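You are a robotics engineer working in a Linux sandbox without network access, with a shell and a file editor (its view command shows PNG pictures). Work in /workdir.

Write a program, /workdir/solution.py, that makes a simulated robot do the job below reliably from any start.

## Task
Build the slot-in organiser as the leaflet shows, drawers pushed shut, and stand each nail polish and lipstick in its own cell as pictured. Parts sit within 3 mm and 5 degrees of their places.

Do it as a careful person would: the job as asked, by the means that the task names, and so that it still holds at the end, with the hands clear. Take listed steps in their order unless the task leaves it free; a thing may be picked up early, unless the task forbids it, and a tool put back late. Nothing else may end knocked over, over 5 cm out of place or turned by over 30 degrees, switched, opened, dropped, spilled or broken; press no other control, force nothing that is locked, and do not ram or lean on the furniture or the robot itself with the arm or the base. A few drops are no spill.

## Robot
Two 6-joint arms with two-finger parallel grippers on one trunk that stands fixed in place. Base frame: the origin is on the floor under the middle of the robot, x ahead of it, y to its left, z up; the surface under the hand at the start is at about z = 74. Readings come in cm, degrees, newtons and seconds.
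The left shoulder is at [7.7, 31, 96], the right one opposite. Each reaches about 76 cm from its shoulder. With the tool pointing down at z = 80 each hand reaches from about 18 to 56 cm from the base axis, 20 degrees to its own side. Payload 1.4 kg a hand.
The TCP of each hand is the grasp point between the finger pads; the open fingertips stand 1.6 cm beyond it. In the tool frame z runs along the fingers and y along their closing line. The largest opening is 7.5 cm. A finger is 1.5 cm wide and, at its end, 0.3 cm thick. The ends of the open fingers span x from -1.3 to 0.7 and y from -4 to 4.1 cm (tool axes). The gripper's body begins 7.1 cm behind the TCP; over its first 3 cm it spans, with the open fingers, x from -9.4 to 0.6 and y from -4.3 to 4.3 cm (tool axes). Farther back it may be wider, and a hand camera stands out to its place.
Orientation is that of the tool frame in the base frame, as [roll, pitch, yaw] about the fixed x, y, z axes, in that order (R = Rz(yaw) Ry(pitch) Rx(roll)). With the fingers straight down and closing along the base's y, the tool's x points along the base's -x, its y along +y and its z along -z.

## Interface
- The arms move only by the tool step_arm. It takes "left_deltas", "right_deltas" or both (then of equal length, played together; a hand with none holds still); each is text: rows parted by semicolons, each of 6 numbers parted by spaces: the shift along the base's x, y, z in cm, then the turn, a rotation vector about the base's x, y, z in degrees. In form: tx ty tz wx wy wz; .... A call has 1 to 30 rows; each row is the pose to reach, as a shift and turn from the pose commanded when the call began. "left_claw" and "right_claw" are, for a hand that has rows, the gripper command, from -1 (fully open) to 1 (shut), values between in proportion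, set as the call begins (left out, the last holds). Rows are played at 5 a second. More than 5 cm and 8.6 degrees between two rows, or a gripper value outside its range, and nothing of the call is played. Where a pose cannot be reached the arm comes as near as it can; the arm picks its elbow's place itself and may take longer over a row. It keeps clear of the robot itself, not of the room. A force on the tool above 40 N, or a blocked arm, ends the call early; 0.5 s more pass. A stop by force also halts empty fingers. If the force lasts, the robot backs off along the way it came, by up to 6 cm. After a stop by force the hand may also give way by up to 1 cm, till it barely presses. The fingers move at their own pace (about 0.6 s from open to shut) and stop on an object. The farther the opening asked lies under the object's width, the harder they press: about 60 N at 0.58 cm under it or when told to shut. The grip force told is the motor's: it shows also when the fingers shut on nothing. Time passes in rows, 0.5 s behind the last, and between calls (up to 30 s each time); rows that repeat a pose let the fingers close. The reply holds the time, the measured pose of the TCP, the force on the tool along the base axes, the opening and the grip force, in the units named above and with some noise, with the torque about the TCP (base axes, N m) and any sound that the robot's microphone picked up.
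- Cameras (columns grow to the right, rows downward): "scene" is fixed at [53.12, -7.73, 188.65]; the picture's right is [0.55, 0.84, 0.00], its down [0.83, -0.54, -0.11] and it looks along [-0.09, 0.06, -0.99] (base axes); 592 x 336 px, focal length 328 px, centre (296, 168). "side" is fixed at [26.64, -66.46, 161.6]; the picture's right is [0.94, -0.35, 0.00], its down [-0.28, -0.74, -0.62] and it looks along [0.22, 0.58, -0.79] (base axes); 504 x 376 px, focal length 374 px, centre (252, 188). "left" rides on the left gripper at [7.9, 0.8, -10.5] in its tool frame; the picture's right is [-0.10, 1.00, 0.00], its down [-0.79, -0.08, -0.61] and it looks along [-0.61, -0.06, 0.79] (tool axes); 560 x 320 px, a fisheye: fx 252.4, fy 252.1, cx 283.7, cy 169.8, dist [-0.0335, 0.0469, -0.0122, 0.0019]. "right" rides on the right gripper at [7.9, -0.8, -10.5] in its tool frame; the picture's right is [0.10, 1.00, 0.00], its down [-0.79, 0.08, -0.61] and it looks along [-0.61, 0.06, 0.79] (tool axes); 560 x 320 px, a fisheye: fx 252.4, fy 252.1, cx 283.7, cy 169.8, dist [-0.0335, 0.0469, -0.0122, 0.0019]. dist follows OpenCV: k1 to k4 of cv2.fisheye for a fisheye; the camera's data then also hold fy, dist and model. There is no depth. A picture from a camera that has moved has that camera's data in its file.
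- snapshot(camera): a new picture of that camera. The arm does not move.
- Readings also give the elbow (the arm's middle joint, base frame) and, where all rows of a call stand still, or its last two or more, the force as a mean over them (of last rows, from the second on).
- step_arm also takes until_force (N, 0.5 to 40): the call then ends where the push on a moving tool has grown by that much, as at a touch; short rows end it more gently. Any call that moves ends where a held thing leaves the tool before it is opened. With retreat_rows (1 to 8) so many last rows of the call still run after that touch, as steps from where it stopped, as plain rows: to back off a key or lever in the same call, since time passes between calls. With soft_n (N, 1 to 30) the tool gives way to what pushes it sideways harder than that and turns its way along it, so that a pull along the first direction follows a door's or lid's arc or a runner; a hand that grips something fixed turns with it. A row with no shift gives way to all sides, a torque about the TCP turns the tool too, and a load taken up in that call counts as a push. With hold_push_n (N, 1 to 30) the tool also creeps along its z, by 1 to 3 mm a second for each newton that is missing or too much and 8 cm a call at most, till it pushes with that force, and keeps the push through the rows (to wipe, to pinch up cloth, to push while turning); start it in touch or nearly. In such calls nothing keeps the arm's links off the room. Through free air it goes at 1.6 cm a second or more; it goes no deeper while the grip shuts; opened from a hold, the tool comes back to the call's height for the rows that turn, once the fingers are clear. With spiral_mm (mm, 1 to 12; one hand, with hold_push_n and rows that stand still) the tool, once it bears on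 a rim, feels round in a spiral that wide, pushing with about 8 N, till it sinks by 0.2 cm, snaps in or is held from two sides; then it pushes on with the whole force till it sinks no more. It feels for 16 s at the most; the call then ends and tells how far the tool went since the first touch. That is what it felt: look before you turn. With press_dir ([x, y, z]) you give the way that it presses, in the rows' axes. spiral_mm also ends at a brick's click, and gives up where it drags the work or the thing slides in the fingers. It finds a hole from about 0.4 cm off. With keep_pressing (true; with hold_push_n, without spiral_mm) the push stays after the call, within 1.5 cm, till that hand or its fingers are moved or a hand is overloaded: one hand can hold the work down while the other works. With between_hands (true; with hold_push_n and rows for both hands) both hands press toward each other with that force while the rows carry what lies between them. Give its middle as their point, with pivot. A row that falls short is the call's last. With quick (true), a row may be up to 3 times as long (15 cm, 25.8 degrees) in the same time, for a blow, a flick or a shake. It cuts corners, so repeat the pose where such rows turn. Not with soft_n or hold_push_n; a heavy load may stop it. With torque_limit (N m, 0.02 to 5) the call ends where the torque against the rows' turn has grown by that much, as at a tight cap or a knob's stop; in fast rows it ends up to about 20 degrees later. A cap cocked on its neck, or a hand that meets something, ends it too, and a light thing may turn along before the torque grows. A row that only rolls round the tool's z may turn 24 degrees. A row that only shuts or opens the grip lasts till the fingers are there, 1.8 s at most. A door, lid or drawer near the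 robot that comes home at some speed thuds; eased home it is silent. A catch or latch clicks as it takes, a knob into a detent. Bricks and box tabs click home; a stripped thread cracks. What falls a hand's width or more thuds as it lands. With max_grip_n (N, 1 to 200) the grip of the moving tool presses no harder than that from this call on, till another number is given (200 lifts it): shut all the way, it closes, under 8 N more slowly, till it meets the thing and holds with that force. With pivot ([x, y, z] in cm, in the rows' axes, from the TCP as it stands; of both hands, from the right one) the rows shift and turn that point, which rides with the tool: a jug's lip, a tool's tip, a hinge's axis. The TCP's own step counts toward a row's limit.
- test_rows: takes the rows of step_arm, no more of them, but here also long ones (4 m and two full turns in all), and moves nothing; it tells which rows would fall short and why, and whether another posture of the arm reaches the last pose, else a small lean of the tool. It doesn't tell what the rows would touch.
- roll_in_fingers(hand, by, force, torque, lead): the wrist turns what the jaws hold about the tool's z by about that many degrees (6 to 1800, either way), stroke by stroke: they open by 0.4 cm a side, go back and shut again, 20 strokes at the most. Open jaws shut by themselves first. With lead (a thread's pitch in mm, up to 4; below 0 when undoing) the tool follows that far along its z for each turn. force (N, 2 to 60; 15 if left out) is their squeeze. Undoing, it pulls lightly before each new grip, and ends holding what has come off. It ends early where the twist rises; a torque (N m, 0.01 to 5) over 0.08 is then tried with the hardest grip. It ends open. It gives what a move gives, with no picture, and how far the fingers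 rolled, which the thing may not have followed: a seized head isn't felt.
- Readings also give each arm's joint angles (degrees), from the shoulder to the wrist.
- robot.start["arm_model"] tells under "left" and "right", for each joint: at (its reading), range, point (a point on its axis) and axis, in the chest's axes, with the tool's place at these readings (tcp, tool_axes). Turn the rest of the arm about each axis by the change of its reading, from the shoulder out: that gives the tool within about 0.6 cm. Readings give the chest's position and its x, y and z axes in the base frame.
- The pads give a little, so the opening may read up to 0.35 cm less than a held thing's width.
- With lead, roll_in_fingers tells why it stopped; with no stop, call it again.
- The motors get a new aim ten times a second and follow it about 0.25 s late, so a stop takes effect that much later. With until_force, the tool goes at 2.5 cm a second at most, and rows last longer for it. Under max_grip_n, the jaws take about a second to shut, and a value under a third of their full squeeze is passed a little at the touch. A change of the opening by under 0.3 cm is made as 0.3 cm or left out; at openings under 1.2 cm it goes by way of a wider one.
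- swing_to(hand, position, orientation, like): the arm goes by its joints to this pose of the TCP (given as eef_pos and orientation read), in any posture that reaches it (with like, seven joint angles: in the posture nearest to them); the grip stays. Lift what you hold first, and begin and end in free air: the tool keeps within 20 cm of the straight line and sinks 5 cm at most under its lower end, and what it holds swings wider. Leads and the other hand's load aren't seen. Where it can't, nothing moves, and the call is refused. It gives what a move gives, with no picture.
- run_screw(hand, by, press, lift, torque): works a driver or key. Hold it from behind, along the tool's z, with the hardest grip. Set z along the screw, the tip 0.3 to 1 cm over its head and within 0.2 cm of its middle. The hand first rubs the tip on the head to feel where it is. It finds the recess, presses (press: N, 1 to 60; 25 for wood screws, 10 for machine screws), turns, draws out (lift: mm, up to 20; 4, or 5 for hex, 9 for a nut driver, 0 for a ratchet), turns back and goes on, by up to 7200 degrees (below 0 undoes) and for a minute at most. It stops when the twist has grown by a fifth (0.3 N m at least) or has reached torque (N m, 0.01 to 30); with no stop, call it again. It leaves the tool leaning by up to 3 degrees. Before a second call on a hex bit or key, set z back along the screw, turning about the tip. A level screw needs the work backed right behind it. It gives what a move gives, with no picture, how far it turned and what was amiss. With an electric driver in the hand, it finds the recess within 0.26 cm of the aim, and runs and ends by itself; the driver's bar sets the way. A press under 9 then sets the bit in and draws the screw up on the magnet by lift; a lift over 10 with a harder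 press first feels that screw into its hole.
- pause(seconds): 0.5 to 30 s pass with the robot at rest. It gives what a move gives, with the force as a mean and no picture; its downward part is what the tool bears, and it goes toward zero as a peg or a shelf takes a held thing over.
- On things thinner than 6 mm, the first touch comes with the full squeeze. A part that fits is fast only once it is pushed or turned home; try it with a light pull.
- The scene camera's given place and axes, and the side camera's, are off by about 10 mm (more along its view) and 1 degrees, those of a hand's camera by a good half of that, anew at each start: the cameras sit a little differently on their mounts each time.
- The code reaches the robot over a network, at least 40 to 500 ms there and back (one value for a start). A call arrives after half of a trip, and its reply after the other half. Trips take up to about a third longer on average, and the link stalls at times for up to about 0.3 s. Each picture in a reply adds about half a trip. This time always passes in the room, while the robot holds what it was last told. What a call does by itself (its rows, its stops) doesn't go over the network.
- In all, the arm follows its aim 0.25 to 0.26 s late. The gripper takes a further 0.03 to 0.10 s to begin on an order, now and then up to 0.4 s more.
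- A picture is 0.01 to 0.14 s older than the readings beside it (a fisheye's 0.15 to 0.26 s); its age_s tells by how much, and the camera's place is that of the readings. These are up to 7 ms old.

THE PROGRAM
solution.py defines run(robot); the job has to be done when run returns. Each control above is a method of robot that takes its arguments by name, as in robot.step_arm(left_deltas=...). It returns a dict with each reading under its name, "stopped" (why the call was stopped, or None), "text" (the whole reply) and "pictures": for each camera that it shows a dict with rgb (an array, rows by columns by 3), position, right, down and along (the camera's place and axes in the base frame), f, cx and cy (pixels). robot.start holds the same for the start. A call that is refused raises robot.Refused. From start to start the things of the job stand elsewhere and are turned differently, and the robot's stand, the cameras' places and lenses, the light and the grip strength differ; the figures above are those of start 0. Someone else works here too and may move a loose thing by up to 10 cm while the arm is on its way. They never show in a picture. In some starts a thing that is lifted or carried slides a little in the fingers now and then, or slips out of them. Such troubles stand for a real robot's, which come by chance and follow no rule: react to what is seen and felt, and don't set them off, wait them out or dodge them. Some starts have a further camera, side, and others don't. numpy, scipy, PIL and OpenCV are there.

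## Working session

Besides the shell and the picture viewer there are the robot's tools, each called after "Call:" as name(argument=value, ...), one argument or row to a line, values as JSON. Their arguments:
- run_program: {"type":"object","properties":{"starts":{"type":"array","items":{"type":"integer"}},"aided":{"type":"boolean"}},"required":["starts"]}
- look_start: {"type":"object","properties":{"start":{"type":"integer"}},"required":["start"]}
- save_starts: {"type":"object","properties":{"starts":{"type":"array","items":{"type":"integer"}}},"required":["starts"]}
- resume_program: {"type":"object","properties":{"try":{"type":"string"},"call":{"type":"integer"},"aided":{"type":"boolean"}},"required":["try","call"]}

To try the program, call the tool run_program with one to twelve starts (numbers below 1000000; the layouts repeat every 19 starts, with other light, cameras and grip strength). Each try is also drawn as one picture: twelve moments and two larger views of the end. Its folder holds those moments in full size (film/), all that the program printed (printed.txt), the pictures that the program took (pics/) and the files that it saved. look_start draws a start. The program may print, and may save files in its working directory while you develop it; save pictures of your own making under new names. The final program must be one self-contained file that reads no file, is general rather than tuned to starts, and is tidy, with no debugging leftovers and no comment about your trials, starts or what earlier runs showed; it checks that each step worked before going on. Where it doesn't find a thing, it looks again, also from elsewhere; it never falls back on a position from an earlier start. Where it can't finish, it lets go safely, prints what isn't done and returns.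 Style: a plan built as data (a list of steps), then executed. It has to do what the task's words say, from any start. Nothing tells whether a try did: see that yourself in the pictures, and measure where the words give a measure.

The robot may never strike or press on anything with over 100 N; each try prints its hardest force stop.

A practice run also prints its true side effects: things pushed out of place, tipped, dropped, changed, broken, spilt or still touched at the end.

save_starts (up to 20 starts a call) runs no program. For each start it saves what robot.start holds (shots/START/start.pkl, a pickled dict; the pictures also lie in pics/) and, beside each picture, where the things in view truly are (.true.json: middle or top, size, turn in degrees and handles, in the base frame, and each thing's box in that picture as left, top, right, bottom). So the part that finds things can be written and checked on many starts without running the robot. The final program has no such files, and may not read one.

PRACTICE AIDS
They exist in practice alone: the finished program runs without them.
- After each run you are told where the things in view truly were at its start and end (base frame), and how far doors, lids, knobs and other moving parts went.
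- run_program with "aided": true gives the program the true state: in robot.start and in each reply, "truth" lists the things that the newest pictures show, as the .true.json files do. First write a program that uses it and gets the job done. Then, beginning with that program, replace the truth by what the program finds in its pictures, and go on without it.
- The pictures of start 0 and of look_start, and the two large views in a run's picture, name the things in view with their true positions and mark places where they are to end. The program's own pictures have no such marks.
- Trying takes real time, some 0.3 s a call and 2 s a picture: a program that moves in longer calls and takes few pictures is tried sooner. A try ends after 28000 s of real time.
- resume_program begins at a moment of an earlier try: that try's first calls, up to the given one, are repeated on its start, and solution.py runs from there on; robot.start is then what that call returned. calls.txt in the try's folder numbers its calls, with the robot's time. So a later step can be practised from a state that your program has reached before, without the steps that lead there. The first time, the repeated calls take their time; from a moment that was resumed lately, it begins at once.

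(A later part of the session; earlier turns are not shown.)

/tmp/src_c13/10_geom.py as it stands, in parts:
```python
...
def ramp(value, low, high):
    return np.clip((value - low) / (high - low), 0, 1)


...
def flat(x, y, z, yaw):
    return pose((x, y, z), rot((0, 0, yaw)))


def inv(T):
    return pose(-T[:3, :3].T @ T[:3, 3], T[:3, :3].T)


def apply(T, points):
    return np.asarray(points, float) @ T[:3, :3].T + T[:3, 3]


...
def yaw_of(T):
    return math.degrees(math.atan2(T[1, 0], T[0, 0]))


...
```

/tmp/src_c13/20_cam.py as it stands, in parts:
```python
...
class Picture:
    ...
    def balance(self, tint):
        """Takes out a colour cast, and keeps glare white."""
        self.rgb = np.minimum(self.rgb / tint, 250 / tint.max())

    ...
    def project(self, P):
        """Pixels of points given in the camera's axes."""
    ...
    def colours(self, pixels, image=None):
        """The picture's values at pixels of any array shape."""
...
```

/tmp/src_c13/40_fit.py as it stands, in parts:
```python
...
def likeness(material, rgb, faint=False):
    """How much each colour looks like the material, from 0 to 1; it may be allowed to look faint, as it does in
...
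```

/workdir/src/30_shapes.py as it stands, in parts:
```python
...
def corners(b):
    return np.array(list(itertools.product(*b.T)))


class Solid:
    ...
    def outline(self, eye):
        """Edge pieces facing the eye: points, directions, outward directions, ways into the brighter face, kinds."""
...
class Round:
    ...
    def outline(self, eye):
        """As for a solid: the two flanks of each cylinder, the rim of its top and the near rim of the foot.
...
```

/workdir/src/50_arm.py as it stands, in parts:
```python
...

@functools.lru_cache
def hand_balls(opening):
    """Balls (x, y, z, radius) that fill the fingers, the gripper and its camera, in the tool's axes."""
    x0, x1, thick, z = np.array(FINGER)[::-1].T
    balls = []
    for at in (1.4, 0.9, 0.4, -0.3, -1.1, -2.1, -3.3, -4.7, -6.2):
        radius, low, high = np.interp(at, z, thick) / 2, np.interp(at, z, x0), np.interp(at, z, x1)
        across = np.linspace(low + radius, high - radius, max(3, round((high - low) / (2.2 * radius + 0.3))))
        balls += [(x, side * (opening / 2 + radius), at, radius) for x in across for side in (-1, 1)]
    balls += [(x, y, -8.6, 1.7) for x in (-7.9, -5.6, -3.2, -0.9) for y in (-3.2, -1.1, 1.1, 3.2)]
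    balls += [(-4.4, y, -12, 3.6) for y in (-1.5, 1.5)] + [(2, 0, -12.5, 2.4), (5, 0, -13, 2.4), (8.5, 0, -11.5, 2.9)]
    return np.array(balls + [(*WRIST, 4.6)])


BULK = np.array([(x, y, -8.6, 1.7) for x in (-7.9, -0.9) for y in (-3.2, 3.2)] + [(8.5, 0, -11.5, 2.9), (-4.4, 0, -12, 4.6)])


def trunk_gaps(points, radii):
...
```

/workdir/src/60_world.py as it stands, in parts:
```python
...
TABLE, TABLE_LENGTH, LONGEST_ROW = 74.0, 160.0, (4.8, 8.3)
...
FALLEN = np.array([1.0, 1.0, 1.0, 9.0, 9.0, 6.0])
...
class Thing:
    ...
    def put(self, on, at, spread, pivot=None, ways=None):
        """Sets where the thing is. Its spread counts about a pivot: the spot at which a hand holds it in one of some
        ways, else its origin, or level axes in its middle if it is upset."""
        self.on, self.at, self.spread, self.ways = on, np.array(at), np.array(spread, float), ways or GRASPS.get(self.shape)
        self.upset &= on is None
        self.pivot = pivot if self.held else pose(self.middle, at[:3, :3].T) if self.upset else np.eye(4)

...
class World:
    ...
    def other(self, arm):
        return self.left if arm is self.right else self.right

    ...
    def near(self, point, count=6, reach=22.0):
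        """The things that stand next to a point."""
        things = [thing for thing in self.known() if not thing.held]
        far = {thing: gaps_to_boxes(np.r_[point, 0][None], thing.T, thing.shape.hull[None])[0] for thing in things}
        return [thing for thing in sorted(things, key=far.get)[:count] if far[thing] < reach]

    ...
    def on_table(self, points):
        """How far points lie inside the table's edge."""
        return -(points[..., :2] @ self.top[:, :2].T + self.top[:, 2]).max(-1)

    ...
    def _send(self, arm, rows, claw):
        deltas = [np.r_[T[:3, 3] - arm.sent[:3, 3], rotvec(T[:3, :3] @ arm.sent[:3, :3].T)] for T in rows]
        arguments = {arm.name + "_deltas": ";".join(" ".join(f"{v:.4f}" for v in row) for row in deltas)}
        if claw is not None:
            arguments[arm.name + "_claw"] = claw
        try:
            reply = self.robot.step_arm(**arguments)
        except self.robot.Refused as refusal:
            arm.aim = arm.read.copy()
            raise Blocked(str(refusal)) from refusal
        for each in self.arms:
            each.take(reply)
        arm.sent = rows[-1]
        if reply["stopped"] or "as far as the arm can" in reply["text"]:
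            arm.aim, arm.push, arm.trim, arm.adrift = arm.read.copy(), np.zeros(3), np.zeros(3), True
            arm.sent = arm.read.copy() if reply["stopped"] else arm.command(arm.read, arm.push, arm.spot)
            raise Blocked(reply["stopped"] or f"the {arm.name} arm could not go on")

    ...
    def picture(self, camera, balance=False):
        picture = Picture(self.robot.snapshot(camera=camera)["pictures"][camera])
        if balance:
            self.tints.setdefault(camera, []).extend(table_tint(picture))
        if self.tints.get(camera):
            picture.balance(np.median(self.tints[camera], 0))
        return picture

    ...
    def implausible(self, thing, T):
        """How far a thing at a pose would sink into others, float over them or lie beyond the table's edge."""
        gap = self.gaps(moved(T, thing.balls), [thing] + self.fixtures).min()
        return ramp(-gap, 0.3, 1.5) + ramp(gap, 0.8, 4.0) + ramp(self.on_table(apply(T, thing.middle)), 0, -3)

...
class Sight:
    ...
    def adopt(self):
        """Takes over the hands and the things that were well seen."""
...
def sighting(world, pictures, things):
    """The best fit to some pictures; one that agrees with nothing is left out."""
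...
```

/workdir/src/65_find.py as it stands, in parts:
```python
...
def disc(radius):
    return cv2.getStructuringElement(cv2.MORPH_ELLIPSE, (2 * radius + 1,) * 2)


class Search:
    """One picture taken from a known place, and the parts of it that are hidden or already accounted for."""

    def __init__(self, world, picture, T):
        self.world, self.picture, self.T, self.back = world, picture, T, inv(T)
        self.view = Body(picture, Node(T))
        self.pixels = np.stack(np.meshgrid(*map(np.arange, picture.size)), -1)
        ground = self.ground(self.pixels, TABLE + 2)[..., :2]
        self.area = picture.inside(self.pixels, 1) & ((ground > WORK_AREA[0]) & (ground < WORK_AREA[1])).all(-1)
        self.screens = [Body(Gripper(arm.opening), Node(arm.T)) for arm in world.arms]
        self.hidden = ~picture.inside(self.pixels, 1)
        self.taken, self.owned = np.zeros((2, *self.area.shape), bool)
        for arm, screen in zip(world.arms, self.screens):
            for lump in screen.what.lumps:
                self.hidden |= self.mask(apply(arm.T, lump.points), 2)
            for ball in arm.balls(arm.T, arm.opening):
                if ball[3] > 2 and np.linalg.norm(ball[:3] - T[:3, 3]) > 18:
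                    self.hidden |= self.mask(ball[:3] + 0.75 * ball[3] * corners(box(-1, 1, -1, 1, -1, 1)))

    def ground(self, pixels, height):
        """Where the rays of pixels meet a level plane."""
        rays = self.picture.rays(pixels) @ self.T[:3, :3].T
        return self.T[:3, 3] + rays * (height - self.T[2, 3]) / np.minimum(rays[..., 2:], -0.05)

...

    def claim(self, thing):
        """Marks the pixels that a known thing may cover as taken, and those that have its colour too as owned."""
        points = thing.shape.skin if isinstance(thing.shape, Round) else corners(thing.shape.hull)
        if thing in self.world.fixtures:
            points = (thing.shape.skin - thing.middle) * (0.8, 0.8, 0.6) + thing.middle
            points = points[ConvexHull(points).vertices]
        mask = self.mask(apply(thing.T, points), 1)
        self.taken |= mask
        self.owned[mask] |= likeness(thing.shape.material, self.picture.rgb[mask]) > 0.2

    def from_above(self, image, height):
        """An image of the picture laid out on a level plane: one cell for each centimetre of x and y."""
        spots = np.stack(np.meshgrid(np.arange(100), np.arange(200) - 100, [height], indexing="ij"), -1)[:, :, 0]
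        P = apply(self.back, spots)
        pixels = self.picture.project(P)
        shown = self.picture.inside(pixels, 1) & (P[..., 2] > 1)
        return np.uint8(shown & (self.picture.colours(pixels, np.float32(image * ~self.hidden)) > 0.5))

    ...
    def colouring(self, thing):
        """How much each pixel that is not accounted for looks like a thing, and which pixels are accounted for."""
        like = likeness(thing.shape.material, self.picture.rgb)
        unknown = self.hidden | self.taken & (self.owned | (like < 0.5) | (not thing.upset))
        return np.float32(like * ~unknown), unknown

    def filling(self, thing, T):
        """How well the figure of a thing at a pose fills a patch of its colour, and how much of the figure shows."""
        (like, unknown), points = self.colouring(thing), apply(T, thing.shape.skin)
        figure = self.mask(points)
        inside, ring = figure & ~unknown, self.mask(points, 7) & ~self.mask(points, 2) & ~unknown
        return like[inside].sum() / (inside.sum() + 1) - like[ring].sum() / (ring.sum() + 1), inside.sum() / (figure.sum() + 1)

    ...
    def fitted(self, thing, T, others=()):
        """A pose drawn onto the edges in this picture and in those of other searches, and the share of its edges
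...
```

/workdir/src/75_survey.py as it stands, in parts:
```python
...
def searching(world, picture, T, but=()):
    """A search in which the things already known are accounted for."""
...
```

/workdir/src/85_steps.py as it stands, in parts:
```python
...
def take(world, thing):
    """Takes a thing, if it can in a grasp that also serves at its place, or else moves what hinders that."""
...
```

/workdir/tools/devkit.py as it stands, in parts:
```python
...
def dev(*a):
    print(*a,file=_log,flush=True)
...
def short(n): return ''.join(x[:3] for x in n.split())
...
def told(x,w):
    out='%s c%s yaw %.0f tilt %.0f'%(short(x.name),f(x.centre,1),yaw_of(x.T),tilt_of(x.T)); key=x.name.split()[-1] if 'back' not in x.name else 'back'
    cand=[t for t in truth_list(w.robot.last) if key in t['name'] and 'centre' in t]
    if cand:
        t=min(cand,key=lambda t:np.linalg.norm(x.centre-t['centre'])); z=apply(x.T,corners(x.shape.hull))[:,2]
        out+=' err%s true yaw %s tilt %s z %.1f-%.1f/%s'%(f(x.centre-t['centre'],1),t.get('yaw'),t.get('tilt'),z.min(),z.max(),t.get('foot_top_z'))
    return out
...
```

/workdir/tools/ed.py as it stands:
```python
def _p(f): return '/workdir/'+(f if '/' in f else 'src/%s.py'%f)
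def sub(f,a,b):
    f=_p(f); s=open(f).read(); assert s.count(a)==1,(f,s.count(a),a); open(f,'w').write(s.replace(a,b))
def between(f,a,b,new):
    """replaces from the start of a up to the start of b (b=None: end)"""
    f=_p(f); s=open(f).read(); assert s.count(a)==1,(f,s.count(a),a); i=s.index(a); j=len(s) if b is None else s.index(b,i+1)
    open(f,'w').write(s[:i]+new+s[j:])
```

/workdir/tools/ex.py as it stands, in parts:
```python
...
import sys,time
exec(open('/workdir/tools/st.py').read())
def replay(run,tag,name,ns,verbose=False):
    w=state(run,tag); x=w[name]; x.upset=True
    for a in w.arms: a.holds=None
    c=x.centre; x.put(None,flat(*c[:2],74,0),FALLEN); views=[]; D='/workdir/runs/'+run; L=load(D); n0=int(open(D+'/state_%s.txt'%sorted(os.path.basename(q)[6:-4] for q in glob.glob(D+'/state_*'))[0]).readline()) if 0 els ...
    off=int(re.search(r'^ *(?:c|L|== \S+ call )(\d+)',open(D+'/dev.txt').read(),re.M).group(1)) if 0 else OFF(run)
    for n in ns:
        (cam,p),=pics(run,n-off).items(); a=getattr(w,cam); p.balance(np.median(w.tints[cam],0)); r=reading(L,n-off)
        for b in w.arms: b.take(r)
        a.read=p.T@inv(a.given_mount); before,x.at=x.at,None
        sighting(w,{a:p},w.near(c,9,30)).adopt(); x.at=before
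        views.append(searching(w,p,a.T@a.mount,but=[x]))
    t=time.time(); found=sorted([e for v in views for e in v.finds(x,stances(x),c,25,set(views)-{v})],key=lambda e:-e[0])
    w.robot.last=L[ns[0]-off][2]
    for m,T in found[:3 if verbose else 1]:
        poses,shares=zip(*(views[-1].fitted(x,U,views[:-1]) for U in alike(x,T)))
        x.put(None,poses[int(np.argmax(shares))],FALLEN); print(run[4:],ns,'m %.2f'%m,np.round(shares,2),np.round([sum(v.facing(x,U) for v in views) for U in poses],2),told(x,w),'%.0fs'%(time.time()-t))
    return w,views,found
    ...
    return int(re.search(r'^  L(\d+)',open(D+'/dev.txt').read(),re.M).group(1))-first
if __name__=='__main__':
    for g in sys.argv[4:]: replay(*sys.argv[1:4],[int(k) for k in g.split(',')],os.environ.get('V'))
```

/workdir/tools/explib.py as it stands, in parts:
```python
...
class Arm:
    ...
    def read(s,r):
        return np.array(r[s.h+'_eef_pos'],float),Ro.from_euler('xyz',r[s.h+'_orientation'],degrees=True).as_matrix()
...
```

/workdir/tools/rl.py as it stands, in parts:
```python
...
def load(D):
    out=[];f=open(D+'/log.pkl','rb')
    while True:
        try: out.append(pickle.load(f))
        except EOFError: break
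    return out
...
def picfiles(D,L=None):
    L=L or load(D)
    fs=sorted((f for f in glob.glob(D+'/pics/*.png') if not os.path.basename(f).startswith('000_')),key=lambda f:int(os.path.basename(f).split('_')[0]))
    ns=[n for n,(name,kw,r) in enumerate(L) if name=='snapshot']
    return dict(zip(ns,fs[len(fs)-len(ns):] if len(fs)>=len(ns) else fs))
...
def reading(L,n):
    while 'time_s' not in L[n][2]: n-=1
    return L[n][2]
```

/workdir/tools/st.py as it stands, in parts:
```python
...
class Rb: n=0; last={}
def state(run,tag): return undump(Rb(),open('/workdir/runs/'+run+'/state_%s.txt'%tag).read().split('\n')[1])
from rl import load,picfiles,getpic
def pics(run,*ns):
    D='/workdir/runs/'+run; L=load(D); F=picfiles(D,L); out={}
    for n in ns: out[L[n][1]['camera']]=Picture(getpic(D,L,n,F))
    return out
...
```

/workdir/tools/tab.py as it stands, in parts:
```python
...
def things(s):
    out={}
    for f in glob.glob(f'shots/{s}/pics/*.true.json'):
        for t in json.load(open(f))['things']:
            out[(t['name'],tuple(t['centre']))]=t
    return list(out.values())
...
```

```bash
cd /workdir && cp -r src /tmp/src_c14 && cat > /tmp/e.py <<'EOF'
exec(open('/workdir/tools/ed.py').read())
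sub('65_find','''class Search:
''','''@functools.lru_cache
def facets(shape, grown):
    """Points on the convex surface round a shape that is grown by so much, and their normals times their areas."""
    middle, random, rows = shape.skin.mean(0), np.random.default_rng(0), []
    skin = middle + (shape.skin - middle) * (1 + 2 * grown / np.ptp(shape.skin, axis=0))
    hull = ConvexHull(skin)
    areas = np.linalg.norm(np.cross(*np.diff(skin[hull.simplices], axis=1).swapaxes(0, 1)), axis=1) / 2
    for triangle, plane, area in zip(skin[hull.simplices], hull.equations, areas):
        count = math.ceil(70 * math.sqrt(area) / np.sqrt(areas).sum())
        depth, across = np.sqrt((np.arange(count) + 0.5) / count), (random.random() + 0.618 * np.arange(count)) % 1
        points = np.c_[1 - depth, depth * across, depth * (1 - across)] @ triangle
        rows.append(np.c_[points, np.tile(plane[:3] * area / count, (count, 1))])
    return np.split(np.vstack(rows).astype(np.float32), 2, axis=1)


class Search:
''')
between('65_find','    def claim(self, thing):','    def from_above(','''    def claim(self, thing):
        """Marks the pixels that a known thing may cover as taken, and those that have its colour too as owned. A fixture
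        owns every pale patch that reaches into its middle."""
        points = thing.shape.skin if isinstance(thing.shape, Round) else corners(thing.shape.hull)
        if thing in self.world.fixtures:
            points = (thing.shape.skin - thing.middle) * (0.8, 0.8, 0.6) + thing.middle
            points = points[ConvexHull(points).vertices]
        mask = self.mask(apply(thing.T, points), 1)
        self.owned[mask] |= likeness(thing.shape.material, self.picture.rgb[mask]) > 0.2
        if thing in self.world.fixtures:
            patches, _ = ndimage.label(likeness("white", self.picture.rgb) > 0.5)
            self.pale |= cv2.dilate(np.uint8(np.isin(patches, patches[mask]) & (patches > 0)), disc(2)) > 0
        self.taken |= mask

''')
sub('65_find',"self.taken, self.owned = np.zeros((2, *self.area.shape), bool)","self.taken, self.owned, self.pale = np.zeros((3, *self.area.shape), bool)")
sub('65_find',"""        return np.float32(like * ~unknown), unknown
""","""        if thing.shape.material == "white":
            unknown |= self.pale | (self.world.on_table(self.ground(self.pixels, TABLE)) < -3)
        return np.float32(like * ~unknown), unknown

    def covered(self, shape, grown, poses, image):
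        """For many poses, the sum of an image over the figure of a shape that is grown by so much, in square cm."""
        seen = np.float32(self.back @ poses)
        points, normals = (each @ np.swapaxes(seen[:, :3, :3], 1, 2) for each in facets(shape, grown))
        points += seen[:, None, :3, 3]
        areas = np.maximum(-(normals * points).sum(-1), 0) / np.linalg.norm(points, axis=-1)
        return (areas * self.picture.colours(self.picture.project(points), image)).sum(1)
""")
EOF
python3 /tmp/e.py; cat >> src/65_find.py <<'EOF'


def strewn(world, thing, searches, count, random):
    """Poses at random in which a thing could lie under pixels of its colour."""
    angles = np.c_[random.uniform(0, 360, count), random.normal(0, 15, count), random.uniform(0, 360, count)]
    angles[:count // 2, :2] = np.round(angles[:count // 2, :2] / 90) * 90
    poses = np.tile(np.eye(4), (count, 1, 1))
    poses[:, :3, :3] = Rotation.from_euler("xyz", angles, degrees=True).as_matrix()
    middle = thing.shape.skin.mean(0)
    heights = TABLE + random.exponential(1.0, count) - ((corners(thing.shape.hull) - middle) @ poses[:, 2, :3].T).min(0)
    rays = [np.c_[search.pixels[like > 0.5], np.full((like > 0.5).sum(), k)]
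            for k, search in enumerate(searches) for like in [search.colouring(thing)[0] * search.area]]
    rays = np.vstack(rays)
    if not len(rays):
        return poses[:0]
    rays = rays[random.integers(len(rays), size=count)]
    for k, search in enumerate(searches):
        own = rays[:, 2] == k
        poses[own, :3, 3] = search.ground(rays[own, :2], heights[own, None]) - poses[own, :3, :3] @ middle
    return poses


def lies(world, thing, searches, near=None, within=1e3):
    """Poses in which the figure of a thing covers most of what has its colour in some pictures, and little else."""
    random, middle, size = np.random.default_rng(0), thing.shape.skin.mean(0), np.ptp(thing.shape.skin, axis=0)
    images = [(like, np.float32(~unknown) - like) for like, unknown in (search.colouring(thing) for search in searches)]

    def merits(poses, strict):
        total = sum(search.covered(thing.shape, 0, poses, (1 + strict) * like - (0.3 + strict) * unlike)
                    - strict * search.covered(thing.shape, 0.8, poses, like)
                    for search, (like, unlike) in zip(searches, images)) / (len(searches) * size.max() * np.median(size))
        lowest = (corners(thing.shape.hull) @ poses[:, 2, :3].T).min(0) + poses[:, 2, 3] - TABLE
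        far = 0 if near is None else np.linalg.norm((poses[:, :3, :3] @ middle + poses[:, :3, 3] - near)[:, :2], axis=1)
        return total - ramp(lowest, 0, -2) - 0.2 * ramp(lowest, 1.3, 9) - ramp(far, within / 2, 2 * within)

    def leaders(poses, marks, count, gap):
        """The best poses that differ from each other."""
        R = poses[:, :3, :3]
        traits = np.c_[R @ middle + poses[:, :3, 3], ((R * size**2) @ R.swapaxes(1, 2)).reshape(-1, 9) / (4 * size.max())]
        chosen, marks = [], marks.copy()
        while len(chosen) < count and np.isfinite(marks).any():
            chosen.append(np.argmax(marks))
            marks[np.linalg.norm(traits - traits[chosen[-1]], axis=1) <= gap] = -np.inf
        return poses[chosen]

    crowd = strewn(world, thing, searches, 5000, random)
    for blur, count in zip(np.geomspace(1.5, 0.15, 10), (40, 30, 24, 18, 14, 10, 8, 6, 5, 5)) if len(crowd) else ():
        best = leaders(crowd, merits(crowd, min(1.0, 0.4 / blur)), count, 1.5)
        steps = np.tile(np.eye(4), (1200, 1, 1))
        jitter = blur * random.normal(size=(1200, 6)) * (random.random((1200, 6)) < 0.6)
        steps[:, :3, :3] = Rotation.from_rotvec(jitter[:, 3:] * 2 / np.hypot(size[[1, 2, 0]], size[[2, 0, 1]])).as_matrix()
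        steps[:, :3, 3] = middle - steps[:, :3, :3] @ middle + 0.7 * jitter[:, :3]
        crowd = np.vstack([best, best[np.arange(1200) % len(best)] @ steps])
    return leaders(crowd, merits(crowd, 1.0), 4, 1.5) if len(crowd) else []
EOF
cat > tools/cases.py <<'EOF'
"""cases.py run... : gathers (run, state, thing, looks) of each first examine after a failure; replay helpers"""
import sys,time,re,pickle
exec(open('/workdir/tools/st.py').read())
from rl import reading
def listing(run):
    out=[]; tag=None; looks=[]; txt=open('/workdir/runs/%s/dev.txt'%run).read().split('\n'); first=False
    for l in txt:
        m=re.match(r'== (f\d+_\d+) call',l)
        if m: tag,looks,first=m.group(1),[],True
        if l.startswith('  EXAMINE_BEGIN'): looks=[]
        m=re.match(r'  L(\d+) ',l)
        if m: looks.append(int(m.group(1)))
        m=re.match(r'  EXAMINED (\w+) (\w+)',l)
        if m and first: out.append((run,tag,m.group(2),looks)); first=False
    return out
def build(run,tag,sh,ns):
    w=state(run,tag); x=next(t for t in w.things.values() if short(t.name)==sh); c=x.centre; x.upset=True
    for a in w.arms: a.holds=None
    x.put(None,flat(*c[:2],74,yaw_of(x.T)),FALLEN); D='/workdir/runs/'+run; L=load(D); views=[]
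    off=int(re.search(r'^    c(\d+)',open(D+'/dev.txt').read(),re.M).group(1))-next(n for n,e in enumerate(L) if e[0]=='step_arm')
    for n in ns:
        if L[n-off][0]!='snapshot': continue
        (cam,p),=pics(run,n-off).items(); a=getattr(w,cam); p.balance(np.median(w.tints[cam],0)); r=reading(L,n-off)
        for b in w.arms: b.take(r)
        if a.opening<7: continue
        a.read=p.T@inv(a.given_mount); before,x.at=x.at,None
        sighting(w,{a:p},w.near(c,9,30)).adopt(); x.at=before
        views.append(searching(w,p,a.T@a.mount,but=[x]))
        if len(views)==1: w.robot.last=L[n-off][2]
    return w,x,c,views
if __name__=='__main__':
    for run in sys.argv[1:]:
        for case in listing(run):
            w,x,c,views=build(*case)
            for k in (1,2)[:len(views)]:
                t=time.time(); P=lies(w,x,views[:k],c,25); t1=time.time()-t; found=[]
                for T in P:
                    U,sup=views[0].fitted(x,T,views[1:k]); fills,shown=np.transpose([v.filling(x,U) for v in views[:k]])
                    found.append((fills@shown/max(shown.sum(),0.7)-w.implausible(x,U)+sup,U))
                found.sort(key=lambda e:-e[0])
                if found: x.put(None,found[0][1],FALLEN)
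                print(run[9:],case[1],k,np.round([e[0] for e in found],2),told(x,w),'%.0f+%.0fs'%(t1,time.time()-t-t1))
EOF
python3 tools/cases.py 034_start5{0,1,2,3,4,5} 033_start48 2>&1 | cut -c1-180
```

```text
Traceback (most recent call last):
  File "/workdir/tools/cases.py", line 36, in <module>
    t=time.time(); P=lies(w,x,views[:k],c,25); t1=time.time()-t; found=[]
                     ~~~~^^^^^^^^^^^^^^^^^^^^
  File "/workdir/src/65_find.py", line 301, in lies
    best = leaders(crowd, merits(crowd, min(1.0, 0.4 / blur)), count, 1.5)
                          ~~~~~~^^^^^^^^^^^^^^^^^^^^^^^^^^^^^
  File "/workdir/src/65_find.py", line 282, in merits
    total = sum(search.covered(thing.shape, 0, poses, (1 + strict) * like - (0.3 + strict) * unlike)
            ~~~^^^^^^^^^^^^^^^^^^^^^^^^^^^^^^^^^^^^^^^^^^^^^^^^^^^^^^^^^^^^^^^^^^^^^^^^^^^^^^^^^^^^^
  File "/workdir/src/65_find.py", line 282, in <genexpr>
    total = sum(search.covered(thing.shape, 0, poses, (1 + strict) * like - (0.3 + strict) * unlike)
                ^^^^^^^^^^^^^^
AttributeError: 'Search' object has no attribute 'covered'  File "/tmp/e.py", line 37
    ""","""        if thing.shape.material == "white":
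        ^^^^^^^^^^^^^^^^^^^^^^^^^^^^^^^^^^^^^^^^^^^^^^
SyntaxError: invalid syntax. Perhaps you forgot a comma?
```

```bash
cd /workdir && python3 - <<'EOF'
s=open('/tmp/e.py').read()
s=s.replace('''sub('65_find',"""        return np.float32(like * ~unknown), unknown
""","""        if''',"""sub('65_find','''        return np.float32(like * ~unknown), unknown
''','''        if""").replace('''image)).sum(1)
""")''',"""image)).sum(1)
''')""")
open('/tmp/e.py','w').write(s)
EOF
python3 /tmp/e.py; python3 tools/cases.py 034_start5{0,1,2,3,4,5} 033_start48 2>&1 | cut -c1-180
```

```text
50 f4_0 1 [1.71 1.71 1.7  1.7 ] bacpan c[53.2 7.8 74.2] yaw -92 tilt 87 err[0.0 0.6 -0.1] true yaw -92.0 tilt 90 z 73.6-74.8/[74.0, 74.6] 0+0s
50 f4_0 2 [1.79 1.79 1.79 1.79] bacpan c[53.1 7.8 74.4] yaw 88 tilt 90 err[-0.1 0.6 0.1] true yaw -92.0 tilt 90 z 74.0-74.7/[74.0, 74.6] 1+1s
50 f5_0 1 [1.72 1.1  1.05 0.81] lefsid c[51.5 38.0 77.0] yaw -90 tilt 111 err[-0.6 0.6 0.3] true yaw -90.0 tilt 64 z 75.6-78.3/[75.1, 78.3] 0+0s
50 f5_0 2 [1.75 1.74 1.7  0.97] lefsid c[51.8 38.0 76.7] yaw -90 tilt 116 err[-0.3 0.6 0.0] true yaw -90.0 tilt 64 z 75.1-78.3/[75.1, 78.3] 1+1s
51 f4_0 1 [1.69 1.68 1.51 1.38] bacpan c[53.7 8.0 76.0] yaw 82 tilt 96 err[-0.0 -0.2 0.2] true yaw -99.0 tilt 86 z 75.1-76.9/[75.1, 76.4] 0+0s
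51 f4_0 2 [1.75 1.75 1.74 1.02] bacpan c[53.7 8.0 75.8] yaw -98 tilt 94 err[-0.0 -0.2 0.0] true yaw -99.0 tilt 86 z 75.3-76.4/[75.1, 76.4] 1+1s
51 f5_0 1 [1.92 1.8  1.79 1.79] lefsid c[59.1 12.6 75.5] yaw -67 tilt 98 err[0.1 -0.5 0.3] true yaw -68.0 tilt 100 z 74.3-76.6/[74.0, 76.3] 0+0s
51 f5_0 2 [1.63 1.63 1.61 1.58] lefsid c[59.1 12.5 75.4] yaw 113 tilt 99 err[0.1 -0.6 0.2] true yaw -68.0 tilt 100 z 74.0-76.8/[74.0, 76.3] 1+1s
52 f4_0 1 [ 0.87  0.6   0.11 -0.13] bacpan c[55.3 18.8 76.3] yaw -90 tilt 127 err[0.4 -0.3 -1.3] true yaw -90.0 tilt 34 z 74.0-78.6/[75.0, 80.3] 0+0s
52 f4_0 2 [1.38 0.98 0.84 0.2 ] bacpan c[54.1 19.9 77.8] yaw -90 tilt 140 err[-0.8 0.8 0.2] true yaw -90.0 tilt 34 z 75.0-80.6/[75.0, 80.3] 1+1s
53 f4_0 1 [1.69 1.05 0.45 0.19] bacpan c[49.7 8.5 75.0] yaw -91 tilt 103 err[0.0 0.1 -0.1] true yaw -92.0 tilt 104 z 74.0-76.1/[74.0, 76.2] 0+0s
53 f4_0 2 [1.47 1.15 1.14 1.04] bacpan c[49.8 9.9 75.0] yaw -92 tilt 103 err[0.1 1.5 -0.1] true yaw -92.0 tilt 104 z 73.9-76.1/[74.0, 76.2] 1+1s
53 f4_1 1 [1.84 0.58 0.54 0.54] bacpan c[55.9 12.9 74.4] yaw -89 tilt 89 err[0.0 -0.0 0.1] true yaw -90.0 tilt 90 z 74.1-74.8/[74.0, 74.6] 0+0s
53 f4_1 2 [1.7  1.7  1.69 1.69] bacpan c[56.0 12.9 74.4] yaw -90 tilt 90 err[0.1 -0.0 0.1] true yaw -90.0 tilt 90 z 74.0-74.7/[74.0, 74.6] 1+1s
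54 f4_0 1 [ 1.51  1.51  0.35 -0.93] bacpan c[53.9 17.7 77.0] yaw -90 tilt 135 err[0.0 -0.4 -0.3] true yaw -90.0 tilt 39 z 74.5-79.5/[74.4, 80.1] 0+0s
54 f4_0 2 [1.58 1.56 1.46 1.41] bacpan c[53.7 18.2 78.0] yaw 89 tilt 42 err[-0.2 0.1 0.7] true yaw -90.0 tilt 39 z 75.2-80.8/[74.4, 80.1] 1+1s
54 f5_0 1 [1.34 1.32 1.03 0.51] lefsid c[78.0 5.8 78.7] yaw 106 tilt 162 err[26.2 -9.2 1.2] true yaw -90.0 tilt 9 z 74.4-83.0/[74.5, 80.5] 0+0s
54 f5_0 2 [1.5  1.44 0.52 0.04] lefsid c[52.7 28.1 78.0] yaw -90 tilt 172 err[0.1 0.1 0.5] true yaw -90.0 tilt 9 z 75.0-81.1/[74.5, 80.5] 1+1s
55 f4_0 1 [1.57 1.47 1.15 1.01] bacpan c[55.2 29.5 76.9] yaw 90 tilt 138 err[-0.1 0.2 -0.2] true yaw -90.0 tilt 35 z 74.1-79.6/[74.4, 79.7] 0+0s
55 f4_0 2 [1.56 1.55 1.54 1.22] bacpan c[54.4 29.6 78.7] yaw -90 tilt 135 err[-0.9 0.3 1.6] true yaw -90.0 tilt 35 z 76.3-81.1/[74.4, 79.7] 1+1s
48 f6_0 1 [1.85 1.85 1.84 1.68] rigsid c[51.3 18.0 75.6] yaw -89 tilt 92 err[-0.1 0.1 -0.5] true yaw -88.0 tilt 90 z 73.6-77.5/[74.0, 78.2] 0+0s
48 f6_0 2 [1.74 1.72 1.72 1.64] rigsid c[51.2 17.9 76.1] yaw -87 tilt 90 err[-0.2 0.0 0.0] true yaw -88.0 tilt 90 z 74.0-78.3/[74.0, 78.2] 1+1s
48 f6_1 1 [1.69 1.55 1.49 1.11] rigsid c[51.4 17.9 75.6] yaw 90 tilt 88 err[-0.0 -0.0 -0.5] true yaw -88.0 tilt 90 z 73.7-77.5/[74.0, 78.2] 0+0s
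48 f6_1 2 [1.53 1.37 1.13 0.31] rigsid c[51.2 18.5 76.3] yaw 87 tilt 94 err[-0.2 0.6 0.2] true yaw -88.0 tilt 90 z 74.7-77.8/[74.0, 78.2] 1+1s
48 f6_2 1 [ 0.09 -0.01 -0.15 -0.23] rigsid c[36.4 -1.8 78.7] yaw 87 tilt 13 err[-6.3 -13.3 0.9] true yaw 0.0 tilt 0 z 75.5-82.0/[74.8, 80.8] 0+0s
48 f6_2 2 [-0.04 -0.05 -0.18 -0.21] rigsid c[36.6 1.0 80.2] yaw -80 tilt 16 err[-6.1 -10.5 2.4] true yaw 0.0 tilt 0 z 76.1-84.3/[74.8, 80.8] 1+1s
48 f6_3 1 [1.82 1.63 1.26 0.88] rigsid c[51.4 17.8 75.7] yaw -88 tilt 89 err[-0.0 -0.1 -0.4] true yaw -88.0 tilt 90 z 73.6-77.7/[74.0, 78.2] 0+0s
48 f6_3 2 [1.61 0.46 0.27 0.26] rigsid c[51.1 17.9 76.1] yaw 93 tilt 90 err[-0.3 -0.0 0.0] true yaw -88.0 tilt 90 z 74.0-78.3/[74.0, 78.2] 1+1s
```

```bash
cd /workdir && cat > /tmp/t.py <<'EOF'
__name__='x'
exec(open('/workdir/tools/cases.py').read())
def overlay(v,x,Ts):
    like,unk=v.colouring(x); im=np.clip(v.picture.rgb*1.0,0,255).astype(np.uint8).copy(); im[unk]=im[unk]*(0.5,0.5,0.9)
    im=cv2.resize(im,None,fx=3,fy=3,interpolation=cv2.INTER_CUBIC)
    for T,col in zip(Ts,[(255,0,0),(0,255,0),(255,255,0)]):
        p=x.shape.outline(apply(inv(T),v.T[:3,3]))[0]
        for q in v.picture.project(apply(v.back@T,p)): cv2.circle(im,tuple(np.rint(q*3+1).astype(int).tolist()),1,col,-1)
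    c=np.rint(v.picture.project(apply(v.back@Ts[0],x.middle))*3).astype(int)
    return cv2.getRectSubPix(im,(480,480),(float(c[0]),float(c[1])))[::-1,::-1,::-1]
ims=[]
for run,tag in (('034_start52','f4_0'),('034_start55','f4_0'),('034_start53','f4_0')):
    case=next(c for c in listing(run) if c[1]==tag); w,x,c,views=build(*case); views=views[:2]
    P=lies(w,x,views,c,25); U,s=views[0].fitted(x,P[0],views[1:])
    for T in (P[0],U): x.put(None,T,FALLEN); print(told(x,w))
    ims.append(np.vstack([overlay(v,x,[P[0],U]) for v in views]))
cv2.imwrite('/workdir/v/a.png',np.hstack(ims))
EOF
python3 /tmp/t.py
```

```text
bacpan c[53.6 20.1 76.6] yaw 94 tilt 75 err[-1.3 1.0 -1.0] true yaw -90.0 tilt 34 z 74.2-79.1/[75.0, 80.3]
bacpan c[53.2 18.7 75.3] yaw 92 tilt 85 err[-1.7 -0.4 -2.3] true yaw -90.0 tilt 34 z 74.3-76.3/[75.0, 80.3]
bacpan c[54.9 31.7 77.6] yaw -87 tilt 130 err[-0.4 2.4 0.5] true yaw -90.0 tilt 35 z 74.8-80.4/[74.4, 79.7]
bacpan c[54.4 29.6 78.7] yaw -90 tilt 135 err[-0.9 0.3 1.6] true yaw -90.0 tilt 35 z 76.3-81.1/[74.4, 79.7]
bacpan c[48.6 8.6 75.1] yaw -75 tilt 89 err[-1.1 0.2 0.0] true yaw -92.0 tilt 104 z 74.2-76.0/[74.0, 76.2]
bacpan c[49.8 9.9 75.0] yaw -92 tilt 103 err[0.1 1.5 -0.1] true yaw -92.0 tilt 104 z 73.9-76.1/[74.0, 76.2]
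```

View /workdir/v/a.png

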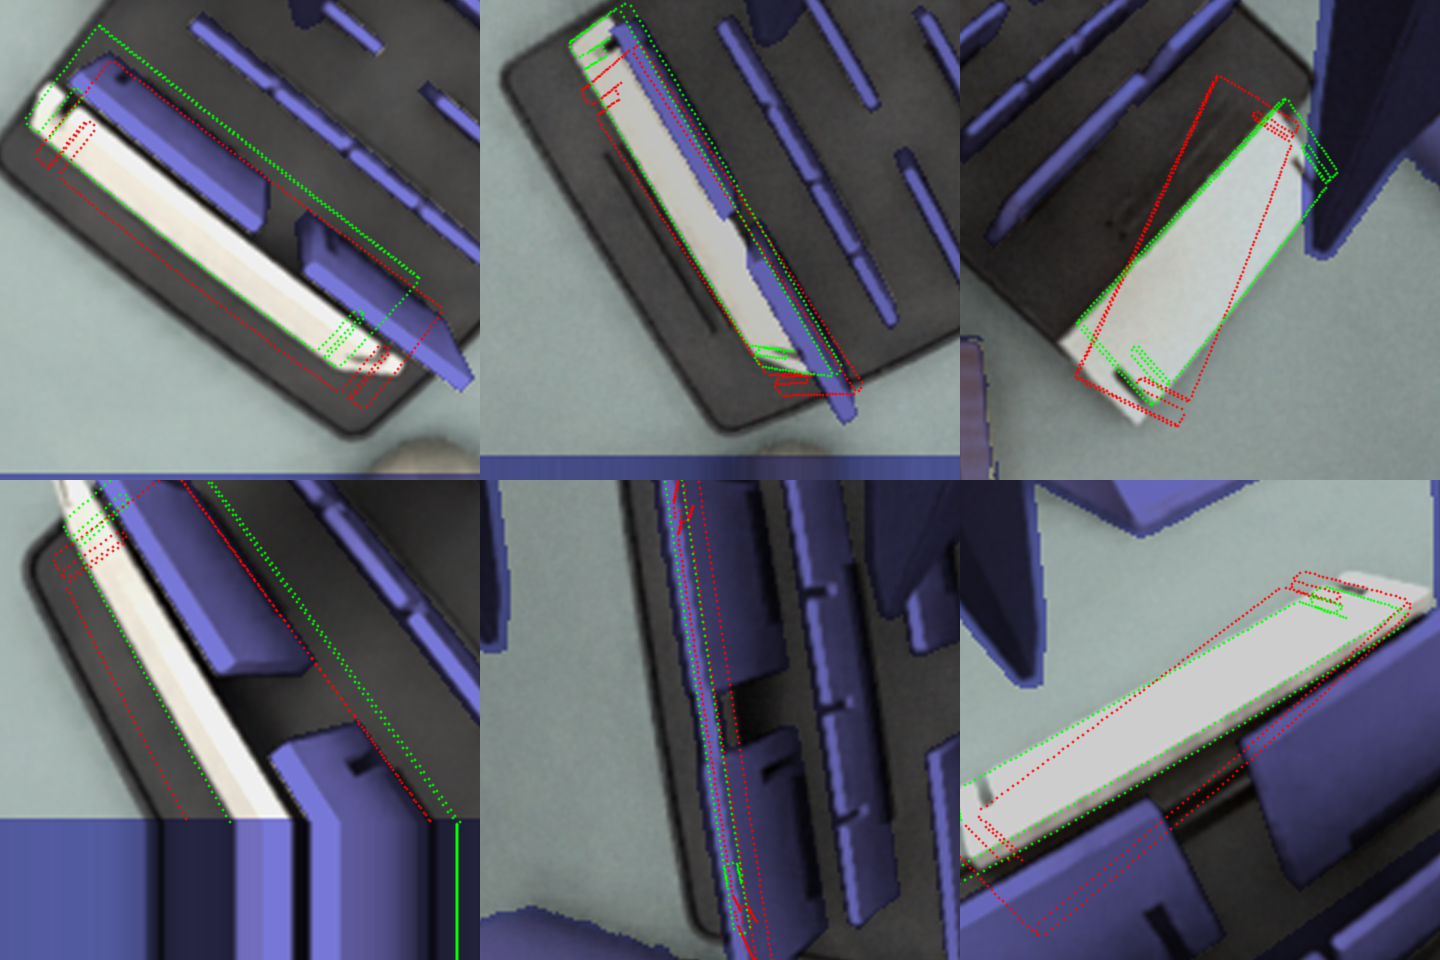

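```bash
cd /workdir && cat > /tmp/e.py <<'EOF'
exec(open('/workdir/tools/ed.py').read())
between('65_find','@functools.lru_cache\ndef facets','class Search:','''@functools.lru_cache
def samples(shape, grown):
    """Points on the convex surface round a shape, each with the normals on both its sides and its size: on the faces
    if the shape is not grown, else on its edges."""
    middle, rows = shape.skin.mean(0), []
    skin = middle + (shape.skin - middle) * (1 + 2 * grown / np.ptp(shape.skin, axis=0))
    hull = ConvexHull(skin)
    for index, (triangle, normal) in enumerate(zip(skin[hull.simplices], hull.equations[:, :3])):
        area = np.linalg.norm(np.cross(*np.diff(triangle, axis=0))) / 2
        count = round(100 * area / hull.area + 0.4)
        for k in range(0 if grown else count):
            depth, across = math.sqrt((k + 0.5) / count), 0.618 * (k + index) % 1
            rows.append(np.r_[np.array([1 - depth, depth * across, depth * (1 - across)]) @ triangle, normal, -normal, area / count])
        for corner, neighbour in enumerate(hull.neighbors[index] if grown else ()):
            a, b = np.delete(triangle, corner, 0)
            count, other = math.ceil(math.dist(a, b) / 1.5), hull.equations[neighbour, :3]
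            if neighbour > index and normal @ other < 0.999:
                rows += [np.r_[a + (k + 0.5) / count * (b - a), normal, other, math.dist(a, b) / count] for k in range(count)]
    return np.split(np.float32(rows), (3, 6, 9), axis=1)


''')
between('65_find','    def covered(','    def filling(','''    def covered(self, shape, grown, poses, image):
        """For many poses, the sum of an image over the figure of a shape, or along its outline if the shape is grown."""
        seen, (points, first, second, sizes) = np.float32(self.back @ poses), samples(shape, grown)
        sights = points - np.einsum("nji,nj->ni", seen[:, :3, :3], -seen[:, :3, 3])[:, None]
        first, second = (np.einsum("nkj,kj->nk", sights, normals) for normals in (first, second))
        weights = first * second < 0 if grown else np.maximum(second, 0) / np.linalg.norm(sights, axis=-1)
        pixels = self.picture.project(sights @ seen[:, :3, :3].swapaxes(1, 2))
        return (weights * self.picture.colours(pixels, image)) @ sizes[:, 0]

''')
between('65_find','    def merits(poses, strict):','        lowest =','''    def merits(poses, strict):
        total = 0
        for search, (like, unlike) in zip(searches, images):
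            total += search.covered(thing.shape, 0, poses, like - (0.3 + strict) * unlike) / (size.max() * np.median(size))
            for grown, image in ((-0.15, unlike), (0.45, like)) if strict > 0.3 else ():
                total -= 0.6 * strict * search.covered(thing.shape, grown, poses, image) / size.sum()
''')
sub('65_find',"return total - ramp(lowest","return total / len(searches) - ramp(lowest")
EOF
python3 /tmp/e.py; python3 /tmp/t.py
```

```text
bacpan c[54.2 19.1 78.0] yaw -88 tilt 34 err[-0.7 0.0 0.4] true yaw -90.0 tilt 34 z 74.6-81.4/[75.0, 80.3]
bacpan c[54.4 19.2 77.7] yaw -89 tilt 34 err[-0.5 0.1 0.1] true yaw -90.0 tilt 34 z 75.0-80.4/[75.0, 80.3]
bacpan c[55.0 29.7 78.1] yaw 89 tilt 142 err[-0.3 0.4 1.0] true yaw -90.0 tilt 35 z 75.0-81.2/[74.4, 79.7]
bacpan c[54.4 29.6 78.7] yaw 90 tilt 135 err[-0.9 0.3 1.6] true yaw -90.0 tilt 35 z 76.3-81.1/[74.4, 79.7]
bacpan c[49.7 8.4 75.1] yaw -91 tilt 104 err[0.0 -0.0 -0.0] true yaw -92.0 tilt 104 z 74.0-76.1/[74.0, 76.2]
bacpan c[49.7 8.4 75.2] yaw -92 tilt 103 err[-0.0 -0.0 0.1] true yaw -92.0 tilt 104 z 74.1-76.2/[74.0, 76.2]
```

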